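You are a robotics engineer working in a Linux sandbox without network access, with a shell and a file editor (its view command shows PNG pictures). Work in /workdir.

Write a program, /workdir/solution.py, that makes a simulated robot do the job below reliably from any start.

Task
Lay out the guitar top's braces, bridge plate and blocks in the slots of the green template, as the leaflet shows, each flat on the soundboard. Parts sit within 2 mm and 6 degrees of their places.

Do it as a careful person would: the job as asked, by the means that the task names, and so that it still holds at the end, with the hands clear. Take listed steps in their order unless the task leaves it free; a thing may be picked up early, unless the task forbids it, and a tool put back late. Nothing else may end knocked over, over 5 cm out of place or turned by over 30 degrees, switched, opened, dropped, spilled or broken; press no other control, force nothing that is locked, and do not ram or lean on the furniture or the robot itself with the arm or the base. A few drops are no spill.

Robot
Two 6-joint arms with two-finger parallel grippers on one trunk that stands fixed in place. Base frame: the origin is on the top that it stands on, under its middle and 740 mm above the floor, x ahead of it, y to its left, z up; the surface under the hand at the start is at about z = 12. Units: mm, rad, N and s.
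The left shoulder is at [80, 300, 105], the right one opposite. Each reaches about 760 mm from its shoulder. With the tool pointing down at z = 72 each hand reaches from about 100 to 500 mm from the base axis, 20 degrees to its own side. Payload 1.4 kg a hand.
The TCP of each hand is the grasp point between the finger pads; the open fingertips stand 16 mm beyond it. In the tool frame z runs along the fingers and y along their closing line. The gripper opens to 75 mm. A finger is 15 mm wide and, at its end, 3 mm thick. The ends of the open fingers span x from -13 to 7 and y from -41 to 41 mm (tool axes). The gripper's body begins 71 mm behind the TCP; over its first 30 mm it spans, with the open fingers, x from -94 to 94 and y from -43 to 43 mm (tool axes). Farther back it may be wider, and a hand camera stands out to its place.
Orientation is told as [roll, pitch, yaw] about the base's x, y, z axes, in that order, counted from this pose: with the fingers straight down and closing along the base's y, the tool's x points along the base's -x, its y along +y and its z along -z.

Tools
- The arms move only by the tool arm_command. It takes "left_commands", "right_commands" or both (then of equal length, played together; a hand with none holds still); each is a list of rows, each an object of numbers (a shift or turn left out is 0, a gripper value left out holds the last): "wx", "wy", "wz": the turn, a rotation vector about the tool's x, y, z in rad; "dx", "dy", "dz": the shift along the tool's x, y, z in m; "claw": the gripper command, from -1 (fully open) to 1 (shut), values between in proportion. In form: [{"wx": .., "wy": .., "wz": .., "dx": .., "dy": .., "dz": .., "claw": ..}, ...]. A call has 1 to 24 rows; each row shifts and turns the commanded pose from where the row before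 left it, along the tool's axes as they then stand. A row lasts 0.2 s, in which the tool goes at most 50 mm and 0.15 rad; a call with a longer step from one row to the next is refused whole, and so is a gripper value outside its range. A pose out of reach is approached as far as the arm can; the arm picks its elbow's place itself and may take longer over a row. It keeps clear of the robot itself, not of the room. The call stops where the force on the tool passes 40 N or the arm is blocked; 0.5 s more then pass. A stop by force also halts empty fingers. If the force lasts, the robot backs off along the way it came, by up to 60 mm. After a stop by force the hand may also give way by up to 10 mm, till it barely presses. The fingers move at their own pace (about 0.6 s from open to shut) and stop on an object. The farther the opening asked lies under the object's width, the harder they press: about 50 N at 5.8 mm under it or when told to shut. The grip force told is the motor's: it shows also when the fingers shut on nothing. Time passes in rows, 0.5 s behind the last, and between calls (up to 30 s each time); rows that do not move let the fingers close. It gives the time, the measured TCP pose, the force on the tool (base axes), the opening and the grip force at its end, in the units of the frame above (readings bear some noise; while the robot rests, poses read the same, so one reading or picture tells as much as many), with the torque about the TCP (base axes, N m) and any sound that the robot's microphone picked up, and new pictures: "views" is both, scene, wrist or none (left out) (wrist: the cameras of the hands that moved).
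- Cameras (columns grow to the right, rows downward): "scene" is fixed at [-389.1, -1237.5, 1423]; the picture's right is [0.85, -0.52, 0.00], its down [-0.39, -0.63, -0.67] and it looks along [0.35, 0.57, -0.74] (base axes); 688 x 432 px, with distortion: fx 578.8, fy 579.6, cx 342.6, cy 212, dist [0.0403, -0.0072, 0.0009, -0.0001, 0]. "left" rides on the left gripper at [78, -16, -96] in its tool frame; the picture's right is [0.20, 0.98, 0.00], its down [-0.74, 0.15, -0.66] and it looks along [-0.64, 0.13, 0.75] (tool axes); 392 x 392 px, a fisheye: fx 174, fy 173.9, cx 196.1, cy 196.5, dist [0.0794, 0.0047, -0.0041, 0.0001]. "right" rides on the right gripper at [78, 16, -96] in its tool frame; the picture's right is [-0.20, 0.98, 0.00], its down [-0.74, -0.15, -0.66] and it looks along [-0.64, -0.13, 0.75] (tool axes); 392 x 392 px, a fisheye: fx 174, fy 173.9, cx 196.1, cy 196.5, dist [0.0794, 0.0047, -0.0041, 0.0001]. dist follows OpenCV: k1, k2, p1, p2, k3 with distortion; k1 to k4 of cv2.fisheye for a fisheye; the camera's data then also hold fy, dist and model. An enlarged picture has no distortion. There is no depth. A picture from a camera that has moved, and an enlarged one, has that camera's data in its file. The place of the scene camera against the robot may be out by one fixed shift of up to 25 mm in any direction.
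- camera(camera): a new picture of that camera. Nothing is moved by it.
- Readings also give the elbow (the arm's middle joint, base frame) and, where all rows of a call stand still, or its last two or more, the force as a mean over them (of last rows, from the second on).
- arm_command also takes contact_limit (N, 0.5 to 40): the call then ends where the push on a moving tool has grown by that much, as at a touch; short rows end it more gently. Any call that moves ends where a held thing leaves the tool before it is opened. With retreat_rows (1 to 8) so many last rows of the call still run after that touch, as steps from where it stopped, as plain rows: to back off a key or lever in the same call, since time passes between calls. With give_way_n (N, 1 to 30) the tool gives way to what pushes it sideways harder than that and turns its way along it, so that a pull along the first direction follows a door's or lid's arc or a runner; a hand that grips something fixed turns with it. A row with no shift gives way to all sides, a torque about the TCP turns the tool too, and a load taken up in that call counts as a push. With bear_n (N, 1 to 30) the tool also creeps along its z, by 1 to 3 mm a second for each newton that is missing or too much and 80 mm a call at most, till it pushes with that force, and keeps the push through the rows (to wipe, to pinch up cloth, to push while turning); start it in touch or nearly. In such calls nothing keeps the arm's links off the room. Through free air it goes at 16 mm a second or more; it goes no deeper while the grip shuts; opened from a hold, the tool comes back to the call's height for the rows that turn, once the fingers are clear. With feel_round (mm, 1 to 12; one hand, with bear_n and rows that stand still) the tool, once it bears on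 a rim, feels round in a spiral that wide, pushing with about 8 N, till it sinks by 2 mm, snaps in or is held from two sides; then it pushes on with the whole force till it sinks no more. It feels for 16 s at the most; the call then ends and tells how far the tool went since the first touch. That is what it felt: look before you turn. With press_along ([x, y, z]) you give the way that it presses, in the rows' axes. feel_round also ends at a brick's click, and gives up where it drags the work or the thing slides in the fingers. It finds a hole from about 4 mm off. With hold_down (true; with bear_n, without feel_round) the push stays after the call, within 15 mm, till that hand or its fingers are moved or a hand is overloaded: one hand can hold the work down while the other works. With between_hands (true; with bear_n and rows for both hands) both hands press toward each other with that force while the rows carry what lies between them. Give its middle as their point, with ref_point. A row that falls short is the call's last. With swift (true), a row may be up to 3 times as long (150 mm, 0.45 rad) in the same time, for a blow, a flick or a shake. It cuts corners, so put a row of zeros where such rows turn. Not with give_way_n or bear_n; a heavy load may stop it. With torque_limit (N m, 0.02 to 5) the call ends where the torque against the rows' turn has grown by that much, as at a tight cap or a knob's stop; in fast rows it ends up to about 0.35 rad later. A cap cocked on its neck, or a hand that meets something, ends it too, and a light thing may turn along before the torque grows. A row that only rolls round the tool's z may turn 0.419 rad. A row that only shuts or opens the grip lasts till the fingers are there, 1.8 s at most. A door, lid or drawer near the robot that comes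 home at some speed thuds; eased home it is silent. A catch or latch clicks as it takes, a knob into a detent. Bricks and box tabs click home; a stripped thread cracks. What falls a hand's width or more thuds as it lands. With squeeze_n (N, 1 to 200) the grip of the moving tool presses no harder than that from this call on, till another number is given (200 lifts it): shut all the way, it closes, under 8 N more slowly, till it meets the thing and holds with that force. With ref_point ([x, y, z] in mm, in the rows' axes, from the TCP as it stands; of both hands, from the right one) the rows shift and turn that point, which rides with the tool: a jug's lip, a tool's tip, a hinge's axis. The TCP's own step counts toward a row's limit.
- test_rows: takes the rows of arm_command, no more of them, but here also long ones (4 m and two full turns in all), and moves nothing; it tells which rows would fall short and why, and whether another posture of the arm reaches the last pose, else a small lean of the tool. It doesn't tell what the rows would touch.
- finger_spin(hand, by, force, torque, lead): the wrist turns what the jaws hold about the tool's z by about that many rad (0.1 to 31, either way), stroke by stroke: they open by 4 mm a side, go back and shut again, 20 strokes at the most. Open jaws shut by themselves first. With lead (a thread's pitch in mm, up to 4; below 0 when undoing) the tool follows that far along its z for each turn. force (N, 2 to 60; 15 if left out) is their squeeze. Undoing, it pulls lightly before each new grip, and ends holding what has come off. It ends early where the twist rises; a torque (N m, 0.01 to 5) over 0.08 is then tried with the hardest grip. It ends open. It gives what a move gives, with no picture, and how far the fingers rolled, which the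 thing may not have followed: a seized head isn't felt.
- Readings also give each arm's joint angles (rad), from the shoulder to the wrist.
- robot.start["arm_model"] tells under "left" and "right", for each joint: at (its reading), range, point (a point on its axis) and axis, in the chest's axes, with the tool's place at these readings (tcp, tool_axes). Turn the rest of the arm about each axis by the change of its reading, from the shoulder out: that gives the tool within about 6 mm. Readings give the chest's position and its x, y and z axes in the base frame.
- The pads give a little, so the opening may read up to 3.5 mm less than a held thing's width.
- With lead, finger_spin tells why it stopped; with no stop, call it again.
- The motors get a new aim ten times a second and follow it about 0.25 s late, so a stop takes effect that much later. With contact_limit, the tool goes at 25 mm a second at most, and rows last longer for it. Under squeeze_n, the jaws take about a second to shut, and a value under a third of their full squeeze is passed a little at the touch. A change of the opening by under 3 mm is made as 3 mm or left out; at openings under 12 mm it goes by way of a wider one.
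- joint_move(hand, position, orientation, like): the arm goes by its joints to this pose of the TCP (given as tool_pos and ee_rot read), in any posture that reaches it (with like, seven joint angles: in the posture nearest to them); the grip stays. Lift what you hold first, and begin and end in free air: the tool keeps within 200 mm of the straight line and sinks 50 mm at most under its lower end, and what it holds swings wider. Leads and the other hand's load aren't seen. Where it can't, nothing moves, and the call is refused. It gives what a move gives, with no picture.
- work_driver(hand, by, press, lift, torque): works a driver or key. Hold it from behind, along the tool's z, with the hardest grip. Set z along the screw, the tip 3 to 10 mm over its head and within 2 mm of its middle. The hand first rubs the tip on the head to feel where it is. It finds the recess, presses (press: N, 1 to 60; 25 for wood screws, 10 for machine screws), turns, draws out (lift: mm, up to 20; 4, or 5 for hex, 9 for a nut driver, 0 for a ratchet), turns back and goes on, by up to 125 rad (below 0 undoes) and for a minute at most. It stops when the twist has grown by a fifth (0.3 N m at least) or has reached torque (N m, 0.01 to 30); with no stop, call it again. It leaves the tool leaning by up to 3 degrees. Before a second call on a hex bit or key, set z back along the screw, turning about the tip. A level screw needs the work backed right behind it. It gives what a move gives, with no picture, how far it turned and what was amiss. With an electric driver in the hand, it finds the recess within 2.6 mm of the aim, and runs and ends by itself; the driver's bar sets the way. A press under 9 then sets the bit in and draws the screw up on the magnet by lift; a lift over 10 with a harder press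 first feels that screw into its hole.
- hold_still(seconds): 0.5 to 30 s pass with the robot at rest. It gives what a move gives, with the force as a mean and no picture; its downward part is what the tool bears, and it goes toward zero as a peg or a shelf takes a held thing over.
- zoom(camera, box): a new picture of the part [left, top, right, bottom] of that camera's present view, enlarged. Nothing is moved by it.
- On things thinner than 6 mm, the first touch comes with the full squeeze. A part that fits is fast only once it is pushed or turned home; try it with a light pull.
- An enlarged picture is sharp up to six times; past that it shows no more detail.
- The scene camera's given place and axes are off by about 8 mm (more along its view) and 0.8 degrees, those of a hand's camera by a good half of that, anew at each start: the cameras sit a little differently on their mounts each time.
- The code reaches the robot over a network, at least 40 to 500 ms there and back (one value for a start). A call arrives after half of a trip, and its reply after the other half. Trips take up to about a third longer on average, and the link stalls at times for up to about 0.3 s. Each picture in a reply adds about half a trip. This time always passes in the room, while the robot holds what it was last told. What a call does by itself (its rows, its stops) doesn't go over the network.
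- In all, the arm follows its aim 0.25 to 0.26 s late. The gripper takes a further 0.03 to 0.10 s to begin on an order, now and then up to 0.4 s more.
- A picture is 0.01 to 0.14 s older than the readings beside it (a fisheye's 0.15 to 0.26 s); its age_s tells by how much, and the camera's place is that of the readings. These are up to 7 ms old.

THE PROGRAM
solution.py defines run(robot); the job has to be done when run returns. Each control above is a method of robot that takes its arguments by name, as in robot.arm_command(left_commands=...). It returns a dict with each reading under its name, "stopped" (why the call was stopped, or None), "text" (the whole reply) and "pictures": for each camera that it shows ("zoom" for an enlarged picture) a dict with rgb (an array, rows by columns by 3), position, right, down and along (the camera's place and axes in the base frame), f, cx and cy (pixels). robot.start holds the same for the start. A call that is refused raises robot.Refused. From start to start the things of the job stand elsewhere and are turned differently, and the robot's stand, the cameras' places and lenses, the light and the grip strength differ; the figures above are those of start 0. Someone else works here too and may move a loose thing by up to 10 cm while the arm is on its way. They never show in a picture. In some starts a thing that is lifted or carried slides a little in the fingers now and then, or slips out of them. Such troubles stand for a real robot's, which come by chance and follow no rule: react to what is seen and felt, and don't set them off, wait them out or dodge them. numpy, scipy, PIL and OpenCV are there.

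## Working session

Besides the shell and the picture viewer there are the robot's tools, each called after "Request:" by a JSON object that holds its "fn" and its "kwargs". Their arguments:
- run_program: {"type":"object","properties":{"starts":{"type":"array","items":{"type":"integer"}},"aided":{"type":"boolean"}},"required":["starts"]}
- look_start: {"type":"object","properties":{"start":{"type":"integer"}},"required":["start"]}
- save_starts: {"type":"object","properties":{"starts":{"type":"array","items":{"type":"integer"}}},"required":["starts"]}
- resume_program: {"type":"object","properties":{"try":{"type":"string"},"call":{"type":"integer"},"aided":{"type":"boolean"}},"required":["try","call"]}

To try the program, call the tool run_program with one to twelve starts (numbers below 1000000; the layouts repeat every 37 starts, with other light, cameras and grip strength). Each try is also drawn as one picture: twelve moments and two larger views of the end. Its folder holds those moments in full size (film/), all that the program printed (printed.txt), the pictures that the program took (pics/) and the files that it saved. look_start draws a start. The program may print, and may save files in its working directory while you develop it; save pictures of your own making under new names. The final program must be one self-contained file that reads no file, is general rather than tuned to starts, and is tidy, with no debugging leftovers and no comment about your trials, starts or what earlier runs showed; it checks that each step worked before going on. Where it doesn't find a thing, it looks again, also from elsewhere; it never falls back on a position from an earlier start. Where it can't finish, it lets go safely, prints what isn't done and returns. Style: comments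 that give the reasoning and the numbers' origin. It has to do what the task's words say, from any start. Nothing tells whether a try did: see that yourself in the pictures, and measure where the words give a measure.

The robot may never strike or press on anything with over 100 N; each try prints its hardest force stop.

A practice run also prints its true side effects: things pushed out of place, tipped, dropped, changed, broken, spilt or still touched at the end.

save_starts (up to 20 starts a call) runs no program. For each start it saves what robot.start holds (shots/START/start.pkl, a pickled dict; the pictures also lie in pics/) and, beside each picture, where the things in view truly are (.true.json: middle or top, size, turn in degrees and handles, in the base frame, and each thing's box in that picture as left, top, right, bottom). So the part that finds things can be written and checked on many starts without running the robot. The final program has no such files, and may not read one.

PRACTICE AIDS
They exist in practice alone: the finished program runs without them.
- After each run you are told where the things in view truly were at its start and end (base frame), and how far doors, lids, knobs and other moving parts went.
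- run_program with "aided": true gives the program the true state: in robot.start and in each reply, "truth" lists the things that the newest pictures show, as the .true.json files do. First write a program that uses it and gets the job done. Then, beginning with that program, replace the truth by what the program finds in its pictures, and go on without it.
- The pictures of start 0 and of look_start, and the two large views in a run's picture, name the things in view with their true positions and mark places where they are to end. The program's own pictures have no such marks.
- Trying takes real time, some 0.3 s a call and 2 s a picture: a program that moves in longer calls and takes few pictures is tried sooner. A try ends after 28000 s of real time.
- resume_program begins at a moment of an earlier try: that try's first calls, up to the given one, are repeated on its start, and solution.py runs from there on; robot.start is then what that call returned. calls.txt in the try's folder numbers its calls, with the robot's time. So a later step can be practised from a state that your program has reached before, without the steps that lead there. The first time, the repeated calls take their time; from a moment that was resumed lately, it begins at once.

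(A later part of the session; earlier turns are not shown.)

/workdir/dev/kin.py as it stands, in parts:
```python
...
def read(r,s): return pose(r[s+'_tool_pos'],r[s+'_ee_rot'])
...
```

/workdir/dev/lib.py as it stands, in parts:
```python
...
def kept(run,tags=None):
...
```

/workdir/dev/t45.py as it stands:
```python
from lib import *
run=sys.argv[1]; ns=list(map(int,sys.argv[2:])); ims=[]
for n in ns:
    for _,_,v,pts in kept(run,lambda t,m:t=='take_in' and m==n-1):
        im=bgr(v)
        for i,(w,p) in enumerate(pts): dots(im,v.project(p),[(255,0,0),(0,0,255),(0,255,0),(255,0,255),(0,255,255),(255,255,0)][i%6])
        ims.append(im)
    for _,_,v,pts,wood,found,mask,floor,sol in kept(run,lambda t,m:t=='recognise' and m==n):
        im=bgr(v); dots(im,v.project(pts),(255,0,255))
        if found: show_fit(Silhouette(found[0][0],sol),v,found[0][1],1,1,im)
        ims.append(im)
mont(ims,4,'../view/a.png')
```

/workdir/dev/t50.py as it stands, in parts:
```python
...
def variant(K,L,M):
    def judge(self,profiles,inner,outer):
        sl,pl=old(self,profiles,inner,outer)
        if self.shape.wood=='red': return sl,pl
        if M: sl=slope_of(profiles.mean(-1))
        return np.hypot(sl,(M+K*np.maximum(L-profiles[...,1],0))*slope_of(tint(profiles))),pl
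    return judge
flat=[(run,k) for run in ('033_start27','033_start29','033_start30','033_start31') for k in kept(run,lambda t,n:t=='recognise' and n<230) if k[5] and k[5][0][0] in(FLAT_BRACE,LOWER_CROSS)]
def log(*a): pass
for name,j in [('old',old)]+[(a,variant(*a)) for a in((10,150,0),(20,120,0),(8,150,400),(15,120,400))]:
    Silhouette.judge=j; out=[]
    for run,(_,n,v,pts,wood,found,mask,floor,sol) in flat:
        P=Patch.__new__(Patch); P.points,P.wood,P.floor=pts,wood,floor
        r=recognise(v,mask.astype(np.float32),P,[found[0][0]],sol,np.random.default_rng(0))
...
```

```bash
cd /workdir/dev && sed -i 's/P.points,P.wood,P.floor=pts,wood,floor/P.points,P.wood,P.floor,P.middle=pts,wood,floor,pts.mean(0)/' t50.py && time python t50.py | sed -E 's/\| (rr|tr)[^|]*//g'
```

```text
564
recognise pale [217. -79.   7.] 139 [('flat brace', 1.2, 0.8, [1.0, -26.3, -1.0]), ('flat brace', 1.2, 0.81, [0.8, -26.5, -0.2]), ('flat brace', 1.27, 0.81, [6.8, 153.5, 0.6])]
recognise pale [516.  51.   7.] 277 [('lower cross brace', 1.09, 0.87, [1.1, 0.2, -0.2]), ('lower cross brace', 3.13, 0.51, [3.0, 90.3, -0.2])]
recognise pale [  49. -706.    7.] 292 [('lower cross brace', 0.43, 0.95, [5.1, -0.2, -0.7]), ('lower cross brace', 2.85, 0.48, [7.3, 90.4, 0.4])]
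recognise pale [219. -90.   7.] 142 [('flat brace', 1.17, 0.81, [3.9, -26.3, -0.6]), ('flat brace', 1.25, 0.81, [3.8, -26.6, 0.8])]
recognise pale [218. -90.   7.] 142 [('flat brace', 1.14, 0.84, [3.5, -26.1, -0.7]), ('flat brace', 1.21, 0.83, [3.5, -26.3, 0.3])]
recognise pale [219. -92.   7.] 141 [('flat brace', 1.15, 0.83, [3.1, -25.9, -1.6]), ('flat brace', 1.16, 0.83, [2.8, -26.2, -0.5])]
recognise pale [ 435. -520.    7.] 256 [('lower cross brace', 1.06, 0.91, [-1.7, -0.0, -0.1]), ('lower cross brace', 3.35, 0.42, [-2.2, 90.2, 0.1])]
recognise pale [322.  -5.   7.] 279 [('lower cross brace', 1.56, 0.79, [1.6, 0.1, -1.1]), ('lower cross brace', 1.6, 0.79, [1.7, -0.2, 0.4]), ('lower cross brace', 1.62, 0.77, [1.6, 0.1, 0.5])]
recognise pale [231.  71.   7.] 143 [('flat brace', 0.19, 1.0, [4.0, 39.4, 0.4]), ('flat brace', 0.2, 1.0, [4.1, 39.4, 0.4])]
recognise pale [229.  70.   7.] 143 [('flat brace', 0.9, 0.86, [4.4, 2.2, -0.6]), ('flat brace', 0.91, 0.86, [4.6, 2.3, -0.8])]
recognise pale [230.  67.   7.] 140 [('flat brace', 0.4, 1.0, [1.2, 3.4, -1.2]), ('flat brace', 0.48, 1.0, [0.9, 4.6, 1.2])]
recognise pale [274. 105.   7.] 143 [('flat brace', 0.82, 0.94, [4.4, 0.2, -3.1]), ('flat brace', 1.27, 0.91, [4.2, -1.0, -0.8])]
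recognise pale [483.  -3.   7.] 274 [('lower cross brace', 0.8, 0.92, [-0.6, -0.3, 0.2]), ('lower cross brace', 2.47, 0.66, [0.2, 90.4, -0.3])]
recognise pale [ 161. -495.    7.] 277 [('lower cross brace', 0.83, 0.92, [1.5, 0.2, -0.2]), ('lower cross brace', 2.24, 0.64, [3.4, 89.7, -0.1])]
recognise pale [294.  98.   7.] 143 [('flat brace', 1.02, 0.93, [4.4, 1.6, 1.9]), ('flat brace', 1.05, 0.93, [4.4, 2.1, 1.7])]
recognise pale [290. 291.   7.] 146 [('flat brace', 0.46, 0.99, [8.5, 0.6, 1.2]), ('flat brace', 0.49, 1.0, [8.3, 0.3, -1.0])]
recognise pale [461. 190.   7.] 275 [('lower cross brace', 2.28, 0.61, [-0.7, -0.5, -0.3]), ('lower cross brace', 2.44, 0.58, [-0.3, 32.3, 1.3]), ('lower cross brace', 2.46, 0.58, [-0.5, -32.4, -2.0])]
recognise pale [446. 185.   7.] 243 [('lower cross brace', 2.32, 0.58, [20.1, -178.5, -1.2]), ('lower cross brace', 2.45, 0.57, [23.2, 175.6, -1.0]), ('lower cross brace', 2.47, 0.58, [-8.5, 5.7, -5.2])]
recognise pale [ 366. -317.    7.] 275 [('lower cross brace', 0.83, 0.92, [2.3, -0.1, -0.3]), ('lower cross brace', 2.46, 0.62, [-3.0, 89.9, -0.2])]
recognise pale [479. 374.   7.] 136 [('flat brace', 1.36, 0.79, [-0.5, 1.5, 0.6]), ('flat brace', 1.36, 0.8, [0.4, 18.4, -0.7]), ('flat brace', 1.42, 0.8, [6.3, 160.6, 1.0])]
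27/63f:-26,0.80 27/102l:0,0.87 27/116l:-0,0.95 27/164f:-26,0.81 27/187f:-26,0.84 27/222f:-26,0.83 29/79l:-0,0.91 29/83l:0,0.79 29/90f:39,1.00 29/93f:2,0.86 29/154f:3,1.00 30/70f:0,0.94 30/102l:-0,0.92 30/108l:0,0.92 30/149f:2,0.93 31/72f:1,0.99 31/75l:-0,0.61 31/78l:-178,0.58 31/115l:-0,0.92 31/184f:2,0.79
old | rp sh [0.76 0.83 0.98] e 0.667 | tp sh [0.76 0.85 0.95] e 0.671 
recognise pale [217. -79.   7.] 139 [('flat brace', 0.81, 0.93, [0.0, 0.2, -0.4]), ('flat brace', 0.84, 0.91, [-0.0, -0.2, 0.3])]
recognise pale [516.  51.   7.] 277 [('lower cross brace', 0.92, 0.91, [1.1, 0.3, -0.4]), ('lower cross brace', 3.01, 0.54, [2.8, 90.2, -0.3])]
recognise pale [  49. -706.    7.] 292 [('lower cross brace', 0.53, 0.93, [5.4, -0.2, -0.6]), ('lower cross brace', 2.88, 0.49, [7.5, 90.4, 0.3])]
recognise pale [219. -90.   7.] 142 [('flat brace', 0.85, 0.93, [3.0, -1.1, 1.2]), ('flat brace', 1.02, 0.9, [2.9, -0.7, 0.1])]
recognise pale [218. -90.   7.] 142 [('flat brace', 0.6, 0.94, [2.5, -0.8, 0.9]), ('flat brace', 0.73, 0.93, [2.6, -0.3, 0.2])]
recognise pale [219. -92.   7.] 141 [('flat brace', 1.15, 0.83, [3.1, -25.9, -1.6]), ('flat brace', 1.16, 0.83, [2.8, -26.2, -0.6])]
recognise pale [ 435. -520.    7.] 256 [('lower cross brace', 0.99, 0.93, [-0.7, -0.2, -0.1]), ('lower cross brace', 3.3, 0.43, [-0.7, 90.2, 0.0])]
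recognise pale [322.  -5.   7.] 279 [('lower cross brace', 1.28, 0.87, [1.2, -0.1, 0.5]), ('lower cross brace', 3.38, 0.43, [2.6, 89.8, 0.4])]
recognise pale [231.  71.   7.] 143 [('flat brace', 0.23, 1.0, [4.0, 39.3, 0.4]), ('flat brace', 0.23, 1.0, [4.1, 39.3, 0.5])]
recognise pale [229.  70.   7.] 143 [('flat brace', 0.92, 0.86, [4.4, 2.4, -0.6]), ('flat brace', 0.93, 0.86, [4.6, 2.5, -0.8])]
recognise pale [230.  67.   7.] 140 [('flat brace', 0.51, 1.0, [1.0, 2.2, -1.1]), ('flat brace', 0.63, 0.99, [0.7, 3.0, 1.4])]
recognise pale [274. 105.   7.] 143 [('flat brace', 0.86, 0.94, [4.2, -1.1, -3.0]), ('flat brace', 1.29, 0.9, [4.0, -3.2, -0.5])]
recognise pale [483.  -3.   7.] 274 [('lower cross brace', 0.79, 0.96, [-0.9, -0.3, 0.3]), ('lower cross brace', 2.88, 0.59, [0.2, 90.3, -0.2])]
recognise pale [ 161. -495.    7.] 277 [('lower cross brace', 0.81, 0.96, [1.2, 0.2, -0.3]), ('lower cross brace', 2.44, 0.76, [2.9, 89.9, 0.3])]
recognise pale [294.  98.   7.] 143 [('flat brace', 1.15, 0.91, [3.8, 5.2, 1.5]), ('flat brace', 1.16, 0.91, [3.7, 5.5, 1.3])]
recognise pale [290. 291.   7.] 146 [('flat brace', 0.49, 0.99, [8.5, 1.0, 1.3]), ('flat brace', 0.52, 0.99, [8.3, 0.9, -1.0])]
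recognise pale [461. 190.   7.] 275 [('lower cross brace', 1.93, 0.7, [-0.9, -0.4, -0.3]), ('lower cross brace', 2.06, 0.7, [-1.6, 28.8, -1.3]), ('lower cross brace', 2.09, 0.7, [1.6, 29.6, -1.6])]
recognise pale [446. 185.   7.] 243 [('lower cross brace', 2.3, 0.59, [20.6, -178.4, -1.1]), ('lower cross brace', 2.47, 0.55, [2.9, -4.1, 1.6]), ('lower cross brace', 2.48, 0.58, [-8.6, 5.9, -5.3])]
recognise pale [ 366. -317.    7.] 275 [('lower cross brace', 0.86, 0.91, [1.9, -0.0, -0.3]), ('lower cross brace', 2.47, 0.63, [-2.5, 89.9, -0.1])]
recognise pale [479. 374.   7.] 136 [('flat brace', 1.36, 0.79, [0.3, 4.7, -0.7]), ('flat brace', 1.4, 0.79, [6.7, 173.8, 0.8]), ('flat brace', 1.41, 0.79, [-0.1, -1.1, 0.7])]
27/63f:0,0.93 27/102l:0,0.91 27/116l:-0,0.93 27/164f:-1,0.93 27/187f:-1,0.94 27/222f:-26,0.83 29/79l:-0,0.93 29/83l:-0,0.87 29/90f:39,1.00 29/93f:2,0.86 29/154f:2,1.00 30/70f:-1,0.94 30/102l:-0,0.96 30/108l:0,0.96 30/149f:5,0.91 31/72f:1,0.99 31/75l:-0,0.70 31/78l:-178,0.59 31/115l:-0,0.91 31/184f:5,0.79
(10, 150, 0) | rp sh [0.79 0.89 0.98] e 0.717 | tp sh [0.74 0.84 0.96] e 0.828 
recognise pale [217. -79.   7.] 139 [('flat brace', 0.88, 0.93, [0.0, 0.0, -0.3]), ('flat brace', 0.88, 0.91, [-0.0, -0.3, 0.4])]
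recognise pale [516.  51.   7.] 277 [('lower cross brace', 0.89, 0.92, [1.1, 0.3, -0.4]), ('lower cross brace', 3.01, 0.51, [2.8, 90.2, -0.3])]
recognise pale [  49. -706.    7.] 292 [('lower cross brace', 0.65, 0.93, [5.6, -0.3, -0.5]), ('lower cross brace', 3.0, 0.47, [7.4, 90.5, 0.3])]
recognise pale [219. -90.   7.] 142 [('flat brace', 0.85, 0.93, [3.0, -1.3, 1.2]), ('flat brace', 0.92, 0.94, [2.9, -0.9, 0.1])]
recognise pale [218. -90.   7.] 142 [('flat brace', 0.65, 0.96, [2.6, -1.5, 1.1]), ('flat brace', 0.72, 0.94, [2.6, -0.9, 0.3])]
recognise pale [219. -92.   7.] 141 [('flat brace', 0.89, 0.94, [2.2, -1.2, -0.4]), ('flat brace', 1.16, 0.83, [2.8, -26.2, -0.5])]
recognise pale [ 435. -520.    7.] 256 [('lower cross brace', 0.96, 0.95, [-0.7, -0.2, -0.2]), ('lower cross brace', 3.27, 0.43, [-0.8, 90.2, 0.1])]
recognise pale [322.  -5.   7.] 279 [('lower cross brace', 1.27, 0.89, [1.2, -0.1, 0.5]), ('lower cross brace', 3.33, 0.42, [2.6, 89.8, 0.4])]
recognise pale [231.  71.   7.] 143 [('flat brace', 0.34, 1.0, [4.0, 39.2, 0.6]), ('flat brace', 0.34, 1.0, [4.0, 39.2, 0.5])]
recognise pale [229.  70.   7.] 143 [('flat brace', 0.94, 0.86, [4.4, 2.6, -0.6]), ('flat brace', 0.96, 0.86, [4.6, 2.6, -0.8])]
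recognise pale [230.  67.   7.] 140 [('flat brace', 0.68, 0.99, [0.9, 1.4, -1.1]), ('flat brace', 0.71, 0.99, [0.6, 1.6, 1.6])]
recognise pale [274. 105.   7.] 143 [('flat brace', 1.16, 0.91, [4.1, -1.9, -2.8]), ('flat brace', 1.51, 0.84, [4.0, -4.1, -0.2])]
recognise pale [483.  -3.   7.] 274 [('lower cross brace', 0.77, 0.96, [-0.9, -0.3, 0.3]), ('lower cross brace', 2.86, 0.58, [0.2, 90.3, -0.2])]
recognise pale [ 161. -495.    7.] 277 [('lower cross brace', 0.95, 0.96, [1.3, 0.2, -0.3]), ('lower cross brace', 2.19, 0.78, [3.1, 89.9, 0.4])]
recognise pale [294.  98.   7.] 143 [('flat brace', 1.27, 0.91, [3.4, 6.3, 1.1]), ('flat brace', 1.29, 0.91, [3.5, 6.3, 1.3])]
recognise pale [290. 291.   7.] 146 [('flat brace', 0.61, 0.99, [8.5, 1.2, 1.4]), ('flat brace', 0.63, 0.99, [8.2, 1.2, -1.2])]
recognise pale [461. 190.   7.] 275 [('lower cross brace', 2.1, 0.66, [-1.0, -0.4, -0.3]), ('lower cross brace', 2.22, 0.67, [6.0, 157.2, -1.9]), ('lower cross brace', 2.21, 0.66, [1.6, 29.6, -1.8])]
recognise pale [446. 185.   7.] 243 [('lower cross brace', 2.32, 0.58, [20.1, -178.5, -1.2]), ('lower cross brace', 2.45, 0.54, [-3.5, 0.3, -0.0]), ('lower cross brace', 2.46, 0.57, [23.2, 175.6, -1.0])]
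recognise pale [ 366. -317.    7.] 275 [('lower cross brace', 0.84, 0.94, [1.7, -0.1, -0.3]), ('lower cross brace', 2.35, 0.67, [-2.6, 89.9, -0.1])]
recognise pale [479. 374.   7.] 136 [('flat brace', 1.3, 0.83, [6.6, 174.1, 0.7]), ('flat brace', 1.39, 0.8, [0.3, 5.9, -0.6]), ('flat brace', 1.44, 0.79, [0.1, -2.7, 0.7])]
27/63f:0,0.93 27/102l:0,0.92 27/116l:-0,0.93 27/164f:-1,0.93 27/187f:-2,0.96 27/222f:-1,0.94 29/79l:-0,0.95 29/83l:-0,0.89 29/90f:39,1.00 29/93f:3,0.86 29/154f:1,0.99 30/70f:-2,0.91 30/102l:-0,0.96 30/108l:0,0.96 30/149f:6,0.91 31/72f:1,0.99 31/75l:-0,0.66 31/78l:-178,0.58 31/115l:-0,0.94 31/184f:174,0.83
(20, 120, 0) | rp sh [0.81 0.88 0.97] e 0.769 | tp sh [0.69 0.82 0.95] e 0.934 
recognise pale [217. -79.   7.] 139 [('flat brace', 0.78, 0.94, [0.1, -0.2, -0.4]), ('flat brace', 0.83, 0.91, [0.0, -0.4, 0.3])]
recognise pale [516.  51.   7.] 277 [('lower cross brace', 0.96, 0.92, [1.1, 0.3, -0.4]), ('lower cross brace', 3.16, 0.48, [3.1, 90.2, -0.3])]
recognise pale [  49. -706.    7.] 292 [('lower cross brace', 0.53, 0.94, [5.5, -0.3, -0.5]), ('lower cross brace', 2.89, 0.48, [7.5, 90.4, 0.3])]
recognise pale [219. -90.   7.] 142 [('flat brace', 0.91, 0.93, [3.0, -1.2, 1.2]), ('flat brace', 0.92, 0.93, [3.0, -0.9, 0.0])]
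recognise pale [218. -90.   7.] 142 [('flat brace', 0.73, 0.93, [2.6, -1.1, 1.0]), ('flat brace', 0.74, 0.93, [2.6, -0.5, 0.3])]
recognise pale [219. -92.   7.] 141 [('flat brace', 0.97, 0.93, [2.1, -0.8, -0.4]), ('flat brace', 1.17, 0.83, [2.9, -26.1, -0.6])]
recognise pale [ 435. -520.    7.] 256 [('lower cross brace', 0.89, 0.97, [-0.6, -0.3, -0.2]), ('lower cross brace', 3.33, 0.41, [-0.6, 90.2, 0.0])]
recognise pale [322.  -5.   7.] 279 [('lower cross brace', 1.21, 0.9, [1.1, -0.1, 0.4]), ('lower cross brace', 3.29, 0.43, [2.7, 89.8, 0.4])]
recognise pale [231.  71.   7.] 143 [('flat brace', 0.26, 1.0, [4.1, 39.2, 0.3]), ('flat brace', 0.26, 1.0, [4.1, 39.2, 0.4])]
recognise pale [229.  70.   7.] 143 [('flat brace', 0.93, 0.87, [4.5, 2.7, -0.6]), ('flat brace', 0.95, 0.86, [4.6, 2.8, -0.7])]
recognise pale [230.  67.   7.] 140 [('flat brace', 0.53, 1.0, [1.0, 2.0, -1.1]), ('flat brace', 0.65, 0.97, [0.8, 2.7, 1.4])]
recognise pale [274. 105.   7.] 143 [('flat brace', 0.9, 0.94, [4.3, -1.5, -2.9]), ('flat brace', 1.33, 0.9, [4.1, -3.1, -0.5])]
recognise pale [483.  -3.   7.] 274 [('lower cross brace', 0.84, 0.95, [-0.9, -0.3, 0.3]), ('lower cross brace', 2.89, 0.57, [0.3, 90.3, -0.2])]
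recognise pale [ 161. -495.    7.] 277 [('lower cross brace', 0.86, 0.96, [1.3, 0.2, -0.3]), ('lower cross brace', 2.08, 0.76, [3.0, 89.9, 0.3])]
recognise pale [294.  98.   7.] 143 [('flat brace', 1.24, 0.9, [3.6, 5.6, 1.2]), ('flat brace', 1.25, 0.9, [3.6, 5.3, 1.4])]
recognise pale [290. 291.   7.] 146 [('flat brace', 0.5, 0.99, [8.5, 1.3, 1.4]), ('flat brace', 0.55, 1.0, [8.2, 1.3, -1.0])]
recognise pale [461. 190.   7.] 275 [('lower cross brace', 1.67, 0.82, [4.4, 151.9, -1.9]), ('lower cross brace', 1.82, 0.72, [-0.7, -0.4, -0.3]), ('lower cross brace', 1.96, 0.74, [2.0, 29.5, -1.8])]
recognise pale [446. 185.   7.] 243 [('lower cross brace', 2.34, 0.58, [20.9, -178.6, -1.1]), ('lower cross brace', 2.43, 0.58, [22.6, 174.9, -0.9]), ('lower cross brace', 2.54, 0.58, [-8.3, 6.2, -5.4])]
recognise pale [ 366. -317.    7.] 275 [('lower cross brace', 0.83, 0.95, [1.9, 0.0, -0.2]), ('lower cross brace', 2.35, 0.65, [-2.4, 89.9, -0.1])]
recognise pale [479. 374.   7.] 136 [('flat brace', 1.1, 0.84, [-0.2, 3.3, -0.7]), ('flat brace', 1.19, 0.81, [-0.2, -2.6, 0.7])]
27/63f:-0,0.94 27/102l:0,0.92 27/116l:-0,0.94 27/164f:-1,0.93 27/187f:-1,0.93 27/222f:-1,0.93 29/79l:-0,0.97 29/83l:-0,0.90 29/90f:39,1.00 29/93f:3,0.87 29/154f:2,1.00 30/70f:-2,0.94 30/102l:-0,0.95 30/108l:0,0.96 30/149f:6,0.90 31/72f:1,0.99 31/75l:152,0.82 31/78l:-179,0.58 31/115l:0,0.95 31/184f:3,0.84
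(8, 150, 400) | rp sh [0.81 0.88 0.98] e 0.732 | tp sh [0.75 0.84 0.95] e 0.851 
recognise pale [217. -79.   7.] 139 [('flat brace', 0.86, 0.91, [0.0, -0.0, -0.3]), ('flat brace', 0.87, 0.91, [-0.0, -0.3, 0.3])]
recognise pale [516.  51.   7.] 277 [('lower cross brace', 0.98, 0.92, [1.1, 0.3, -0.4]), ('lower cross brace', 2.41, 0.68, [3.2, 90.4, 0.1])]
recognise pale [  49. -706.    7.] 292 [('lower cross brace', 0.58, 0.94, [5.6, -0.3, -0.5]), ('lower cross brace', 2.97, 0.48, [7.4, 90.4, 0.3])]
recognise pale [219. -90.   7.] 142 [('flat brace', 0.88, 0.94, [3.0, -1.3, 1.2]), ('flat brace', 0.9, 0.94, [2.9, -0.9, 0.1])]
recognise pale [218. -90.   7.] 142 [('flat brace', 0.72, 0.96, [2.6, -1.1, 1.0]), ('flat brace', 0.77, 0.94, [2.6, -0.8, 0.3])]
recognise pale [219. -92.   7.] 141 [('flat brace', 0.99, 0.91, [2.2, -0.9, -0.4]), ('flat brace', 1.17, 0.83, [2.9, -26.1, -0.6])]
recognise pale [ 435. -520.    7.] 256 [('lower cross brace', 0.91, 0.97, [-0.5, -0.2, -0.2]), ('lower cross brace', 3.28, 0.42, [-0.8, 90.2, 0.1])]
recognise pale [322.  -5.   7.] 279 [('lower cross brace', 1.22, 0.89, [1.1, -0.2, 0.4]), ('lower cross brace', 3.33, 0.44, [2.6, 89.8, 0.4])]
recognise pale [231.  71.   7.] 143 [('flat brace', 0.31, 1.0, [4.0, 39.2, 0.4]), ('flat brace', 0.32, 1.0, [4.0, 39.2, 0.5])]
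recognise pale [229.  70.   7.] 143 [('flat brace', 0.95, 0.86, [4.4, 2.7, -0.6]), ('flat brace', 0.97, 0.86, [4.6, 2.8, -0.7])]
recognise pale [230.  67.   7.] 140 [('flat brace', 0.63, 1.0, [0.9, 1.7, -1.1]), ('flat brace', 0.7, 0.97, [0.7, 2.2, 1.5])]
recognise pale [274. 105.   7.] 143 [('flat brace', 1.16, 0.9, [4.2, -1.9, -2.8]), ('flat brace', 1.48, 0.86, [4.0, -3.8, -0.2])]
recognise pale [483.  -3.   7.] 274 [('lower cross brace', 0.85, 0.95, [-0.9, -0.3, 0.3]), ('lower cross brace', 2.96, 0.54, [0.3, 90.4, -0.2])]
recognise pale [ 161. -495.    7.] 277 [('lower cross brace', 0.96, 0.95, [1.4, 0.2, -0.3]), ('lower cross brace', 2.04, 0.77, [3.2, 89.9, 0.3])]
recognise pale [294.  98.   7.] 143 [('flat brace', 1.29, 0.91, [3.4, 6.3, 1.1]), ('flat brace', 1.36, 0.89, [3.5, 5.9, 1.3])]
recognise pale [290. 291.   7.] 146 [('flat brace', 0.56, 0.99, [8.4, 1.5, 1.5]), ('flat brace', 0.66, 0.99, [8.2, 1.1, -1.1])]
recognise pale [461. 190.   7.] 275 [('lower cross brace', 1.67, 0.81, [4.5, 152.1, -1.9]), ('lower cross brace', 1.76, 0.73, [-0.8, -0.4, -0.3]), ('lower cross brace', 1.94, 0.72, [-1.2, 28.8, -1.3])]
recognise pale [446. 185.   7.] 243 [('lower cross brace', 2.19, 0.59, [21.1, 177.2, 1.0]), ('lower cross brace', 2.35, 0.57, [20.3, -178.6, -1.2]), ('lower cross brace', 2.44, 0.54, [-3.4, 0.3, -0.0])]
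recognise pale [ 366. -317.    7.] 275 [('lower cross brace', 0.81, 0.96, [1.8, -0.0, -0.2]), ('lower cross brace', 2.26, 0.68, [-2.6, 89.9, -0.1])]
recognise pale [479. 374.   7.] 136 [('flat brace', 1.16, 0.83, [0.1, 5.7, -0.7]), ('flat brace', 1.18, 0.83, [-0.0, -3.7, 0.8])]
27/63f:-0,0.91 27/102l:0,0.92 27/116l:-0,0.94 27/164f:-1,0.94 27/187f:-1,0.96 27/222f:-1,0.91 29/79l:-0,0.97 29/83l:-0,0.89 29/90f:39,1.00 29/93f:3,0.86 29/154f:2,1.00 30/70f:-2,0.90 30/102l:-0,0.95 30/108l:0,0.95 30/149f:6,0.91 31/72f:2,0.99 31/75l:152,0.81 31/78l:177,0.59 31/115l:-0,0.96 31/184f:6,0.83
(15, 120, 400) | rp sh [0.81 0.88 0.97] e 0.770 | tp sh [0.7  0.84 0.95] e 0.928 
real	0m30.580s
user	0m30.373s
sys	0m0.361s
```

```bash
cd /workdir/dev && python - <<'E'
s=open('t50.py').read()
s=s.replace("def log(*a): pass","import lib; lib.log=lambda *a:None")
s=s.replace("L-profiles[...,1],0)","L-np.maximum(inner[...,1],outer[...,1]),0)").replace("(10,150,0),(20,120,0),(8,150,400),(15,120,400)","(12,150,0),(25,120,0),(10,150,400)")
open('t50.py','w').write(s)
E
python t50.py | sed -E 's/\| (rr|tr)[^|]*//g'; rm -f ../view/a.png; python t45.py 033_start31 75 78 184 | head -0
```

```text
564
27/63f:-26,0.80 27/102l:0,0.87 27/116l:-0,0.95 27/164f:-26,0.81 27/187f:-26,0.84 27/222f:-26,0.83 29/79l:-0,0.91 29/83l:0,0.79 29/90f:39,1.00 29/93f:2,0.86 29/154f:3,1.00 30/70f:0,0.94 30/102l:-0,0.92 30/108l:0,0.92 30/149f:2,0.93 31/72f:1,0.99 31/75l:-0,0.61 31/78l:-178,0.58 31/115l:-0,0.92 31/184f:2,0.79
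old | rp sh [0.76 0.83 0.98] e 0.667 | tp sh [0.76 0.85 0.95] e 0.671 
27/63f:-0,0.91 27/102l:0,0.92 27/116l:-0,0.96 27/164f:-1,0.96 27/187f:-1,0.94 27/222f:-26,0.83 29/79l:-0,0.93 29/83l:-0,0.88 29/90f:39,1.00 29/93f:2,0.87 29/154f:3,1.00 30/70f:-1,0.94 30/102l:-0,0.96 30/108l:0,0.92 30/149f:5,0.94 31/72f:1,0.99 31/75l:-0,0.67 31/78l:-178,0.57 31/115l:-0,0.91 31/184f:13,0.84
(12, 150, 0) | rp sh [0.81 0.88 0.98] e 0.680 | tp sh [0.76 0.86 0.96] e 0.701 
27/63f:-1,0.91 27/102l:0,0.91 27/116l:-0,0.96 27/164f:-1,0.94 27/187f:-3,0.97 27/222f:-2,0.90 29/79l:-0,0.91 29/83l:-0,0.90 29/90f:39,1.00 29/93f:2,0.86 29/154f:3,1.00 30/70f:-1,0.91 30/102l:-0,0.96 30/108l:0,0.93 30/149f:4,0.96 31/72f:1,0.99 31/75l:-0,0.62 31/78l:-178,0.58 31/115l:-0,0.88 31/184f:2,0.79
(25, 120, 0) | rp sh [0.81 0.88 0.96] e 0.720 | tp sh [0.77 0.86 0.95] e 0.717 
27/63f:-0,0.94 27/102l:0,0.91 27/116l:-0,0.96 27/164f:-1,0.97 27/187f:-2,0.96 27/222f:-1,0.94 29/79l:-0,0.93 29/83l:-0,0.89 29/90f:39,1.00 29/93f:2,0.86 29/154f:3,1.00 30/70f:-1,0.94 30/102l:-0,0.95 30/108l:0,0.92 30/149f:6,0.94 31/72f:1,0.99 31/75l:-0,0.72 31/78l:-0,0.57 31/115l:-0,0.91 31/184f:12,0.84
(10, 150, 400) | rp sh [0.81 0.88 0.97] e 0.695 | tp sh [0.75 0.87 0.96] e 0.743 
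```

View /workdir/view/a.png

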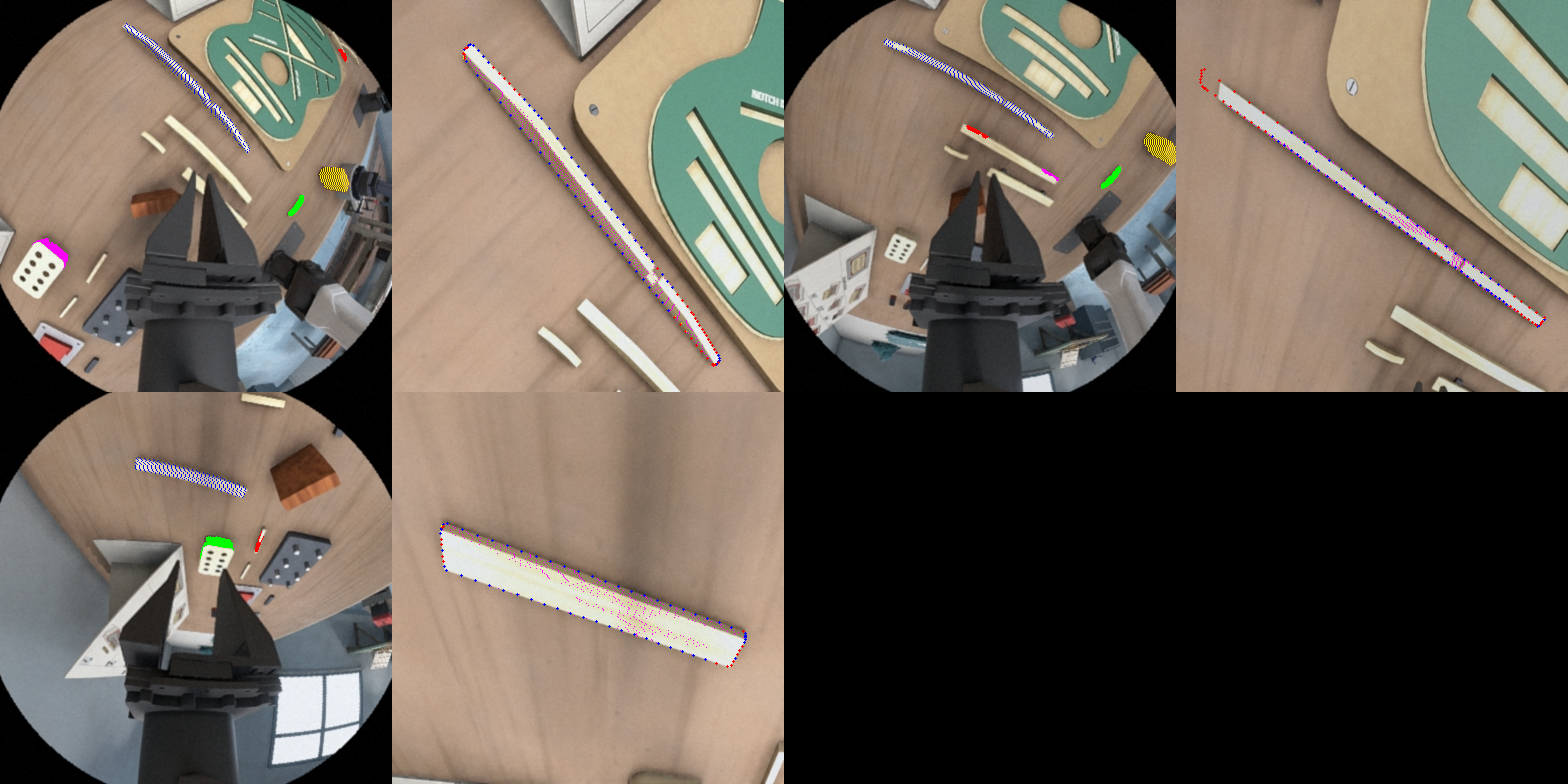

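```bash
cd /workdir/dev && python - <<'E'
from lib import *
for n,P in((78,[(50,97),(100,133),(150,168),(200,203),(350,311),(100,200),(250,300)]),(75,[(85,60),(150,135),(305,335),(195,310),(100,200),(200,20)]),(184,[(60,155),(120,175),(330,250),(100,300)])):
    v=kept('033_start31',lambda t,m:t=='recognise' and m==n)[0][2]
    print(n,*[v.rgb[y,x].astype(int) for x,y in P])
v=kept('033_start31',lambda t,m:t=='take_in' and m==77)[0][2]
print(*[v.rgb[y,x].astype(int) for x,y in((108,43),(120,48),(108,60),(113,243),(30,330))])
E
grep -n BLEACHED ../src/*.py | cut -c1-170; sed -n 215,351p ../src/30_vision.py
```

```text
78 [203 208 206] [202 206 202] [206 208 185] [206 206 179] [205 209 210] [172 147 130] [137 115  98]
75 [233 239 227] [237 235 213] [230 226 217] [232 237 231] [195 168 146] [216 216 211]
184 [226 229 229] [225 230 210] [226 231 227] [193 164 141]
[226 221 192] [227 225 201] [147 125 106] [208 208 197] [120  76  72]
../src/35_parts.py:7:BLEACHED = 235  # in strong light pale wood is this bright and loses its colour
../src/35_parts.py:27:    hue, grey = hue - usual_hue, (warm < usual_warmth - 0.17) & (rgb[..., 1] < BLEACHED)
../src/35_parts.py:51:        wooden = (abs(tint(inner) - 0.05) < 0.085) & ((warmth(inner) > 0.03) | (inner[..., 1] > BLEACHED)) & (slope > 0.6)
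../src/60_survey.py:178:                masks["pale"][board] *= view.rgb[board, 1] > min(1.2 * np.median(view.rgb[board, 1]), BLEACHED)
class Fingers:
    """The outline of both fingers as their own hand's camera sees it, in the tool's frame."""

    OUTER = [(7, 3.05, 13.5), (7, 8.1, -14), (7, 16.75, -34)]
    END = [(6.5, 0.6, 16), (6.5, 2.4, 16)]
    PAD_BEHIND = [(4, 0, 16), (-5, 0, 16), (-15, 0.2, 6)]  # the outline where the pad faces the camera
    PAD_FRONT = [(7, -0.1, 14), (7, -0.1, 0)]

    def edges(self, view, pose):
        eye = place(inverse(pose), view.eye)
        samples = []
        for side in (-1, 1):
            pad = self.PAD_BEHIND if side * eye[1] < view.opening / 2 else self.PAD_FRONT
            for line, outward in ((self.OUTER, (0, 1, 0)), (self.END, (0.7, 0, 0.7)), (pad, (0, -1, 0))):
                line = np.array(line, float) + [0, view.opening / 2, 0]
                for a, b in zip(line, line[1:]):
                    for along in np.linspace(0.1, 0.9, 12):
                        samples.append(np.array([a + (b - a) * along, unit(b - a), outward]) * [1, side, 1])
        samples = np.array(samples)
        samples = samples[view.framed(view.project(place(pose, samples[:, 0])))]
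        return samples[:, 0], samples[:, 1], samples[:, 2]

    def judge(self, profiles, inner, outer):
        slope = norm(slope_of(profiles))
        grey = np.ptp(inner, axis=-1) < 0.25 * inner.max(-1) + 6
        return slope, grey & (inner.max(-1) < 130) & (outer.max(-1) > inner.max(-1) - 5) & (slope > 1.2)

    def fit(self, views):
        """The tool's pose in views taken from one place at different openings."""
        # The camera sits up to some 12 mm off its told place: try all shifts that show in a picture.
        tool = views[0].tool
        tip = np.array(self.END[0])
        sight = unit(tip - place(inverse(tool), views[0].eye))
        axes = np.array([sight, (0, 1, 0), unit(np.cross(sight, (0, 1, 0)))])
        span = np.arange(-13, 13.1, 0.8125)
        shifts = np.array(list(itertools.product(span[::2], span, span))) @ axes
        merit = 0
        for view in views:
            points, _, outward = self.edges(view, tool)
            shade = np.log(cv2.GaussianBlur(view.rgb, (0, 0), 1.2) + 10)
            inner, outer = (sample(shade, view.project(place(tool, (points + sign * outward)[1::4, None] + shifts)), np.nan)
                            for sign in (-0.9, 0.9))
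            brighter = outer.max(-1) > inner.max(-1)
            merit += np.nan_to_num(brighter * np.tanh(3 * norm(outer - inner)) * (np.ptp(inner, axis=-1) < 0.3)).sum(0)
        start = tool @ shift(*shifts[merit.argmax()])
        return fit_edges(self, views, start, (2, 1.5, 1, 0.7, 0.5), (8, 8, 8, 0.01, 0.01, 0.01), tool)


class Template:
    """The borders of the template's green: its outline, the sound hole, the empty slots and the seated parts."""

    PLAN_CORNER = np.array([-250, -250])  # of the plans below, which have a cell for each mm

    def __init__(self):
        angles = np.radians(np.arange(0, 360, 15))
        hole = np.c_[SOUND_HOLE[0] + SOUND_HOLE[1] * np.cos(angles), SOUND_HOLE[1] * np.sin(angles)]
        self.rims = [slot.rim for slot in SLOTS] + [hole, OUTLINE]  # green lies to the right of each
        samples = []
        for number, rim in enumerate(self.rims):
            for a, b in zip(rim, np.roll(rim, -1, 0)):
                way, length = unit(b - a), norm(b - a)
                for along in np.linspace(2.2, length - 2.2, max(2, int(length / 4))):
                    samples.append([*(a + way * along), 0, *way, 0, -way[1], way[0], 0, number])
        samples = np.array(samples)
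        samples = samples[abs(samples[:, :2]).sum(1) > 9]  # there is no edge where the slots cross
        self.points, self.ways, self.outward = samples[:, :3], samples[:, 3:6], samples[:, 6:9]
        self.rim_numbers = samples[:, 9].astype(int)
        self.solids = []  # what lies or is held over it
        self.filled = []  # slots
        *slots, hole, sheet = (cv2.fillPoly(np.zeros((500, 500), np.uint8), [(rim - self.PLAN_CORNER).round().astype(np.int32)], 1) > 0
                               for rim in self.rims)
        sheet &= ~hole
        self.beyond_outline = (distance_transform_edt(~sheet) - distance_transform_edt(sheet)).astype(np.float32)
        self.within_green = distance_transform_edt(sheet & ~np.any(slots, 0)).astype(np.float32)

    def look_up(self, plan, points, outside=0.0):
        return sample(plan, points[..., :2] - self.PLAN_CORNER, outside)

    def edges(self, view, pose):
        return [np.vstack(entries) for entries in zip(self.cut_edges(view, pose), *self.part_edges(view, pose))]

    def part_edges(self, view, pose):
        """The outlines of the seated parts, where green shows behind them."""
        eye = place(inverse(pose), view.eye)
        for slot in self.filled:
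            points, ways, outward = slot.shape.contour(place(inverse(slot.seat), eye))
            points, ways, outward = place(slot.seat, points), ways @ slot.seat[:3, :3].T, outward @ slot.seat[:3, :3].T
            sight = points + 2.5 * outward - eye
            behind = eye - sight * eye[2] / np.minimum(sight[:, 2:], -1)
            use = (points[:, 2] > 0.5) & (self.look_up(self.within_green, behind) > 1.5)
            use[use] = view.shows(place(pose, behind[use]), self.solids, 1.0)
            yield points[use], ways[use], -outward[use]

    def cut_edges(self, view, pose):
        sight = place(inverse(pose), view.eye) - self.points
        facing = dot(sight, self.outward)
        # Where the green wall of a cut shows, the green ends at that wall's foot.
        points = self.points - np.outer(facing > 0, SLOT_DEPTH * UP)
        # Leave out slots of which too narrow a strip of floor shows to find its two edges apart.
        floor = np.where(self.rim_numbers < len(SLOTS), 7.8, 20) - SLOT_DEPTH * abs(facing) / sight[:, 2]
        strip = norm(view.project(place(pose, points + self.outward)) - view.project(place(pose, points))) * floor
        use = np.flatnonzero(strip > 3)
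        use = use[view.shows(place(pose, points[use]), self.solids, 2.0)]
        return points[use], self.ways[use], self.outward[use]

    def judge(self, profiles, inner, outer):
        slope = slope_of(profiles[..., 0])
        return slope, (greenness(inner) > 0.06) & (greenness(outer) < greenness(inner) - 0.05) & (slope > 1.5)

    def search(self, view, middle, span, yaws):
        """Slide the template over the view as seen from above; gives the best pose for each yaw, best first."""
        cell = 3.0
        steps = np.arange(-span - 300, span + 300.1, cell)
        ground = np.stack([*np.meshgrid(middle[0] + steps, middle[1] + steps), np.full((len(steps),) * 2, TEMPLATE_HEIGHT)], -1)
        blue = np.maximum(view.rgb[..., 2] - view.rgb[..., 1], 0) / (view.rgb[..., 1] + 10)
        green = np.clip(10 * (greenness(view.rgb) - blue / 2) - 0.3, -1, 1) * view.clear_pixels(10)
        plan = sample(green, view.project(ground))
        found = []
        for yaw in yaws:
            stamp = np.zeros((201, 201), np.float32)
            board = [(BOARD[i][0], BOARD[j][1]) for i, j in ((0, 0), (0, 1), (1, 1), (1, 0))]
            for rim, value in [(np.array(board) * 1.12, -1), (OUTLINE, 1)] + [(rim, -1) for rim in self.rims[:-1]]:
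                corners = rim @ turn(2, yaw)[:2, :2].T / cell + 100
                cv2.fillPoly(stamp, [corners.round().astype(np.int32)], value)
            _, merit, _, (column, row) = cv2.minMaxLoc(cv2.matchTemplate(plan, stamp, cv2.TM_CCORR))
            found.append((merit, flat_pose(*ground[row + 100, column + 100], yaw)))
        return [pose for _, pose in sorted(found, key=lambda entry: -entry[0])]

    def find(self, views, guess, doubt):
        """Fit the template to views from one place, when it may well lie `doubt` mm off the guess."""
        spread = np.repeat([doubt, doubt / 200], 3)  # the camera's turn, which does it, has a lever of some 200 mm
        fit = fit_edges(self, views, guess, (5, 3, 1.5, 1), spread)
        if fit.share < 0.7:
            yaws = yaw_of(guess) + np.radians(np.arange(-8, 8.1, 2))
            for start in self.search(views[0], guess[:2, 3], 3 * doubt + 15, yaws)[:3]:
                fit = max(fit, fit_edges(self, views, start, (12, 8, 5, 3, 1.5, 1), spread, guess), key=lambda f: f.share)
        return fit
```

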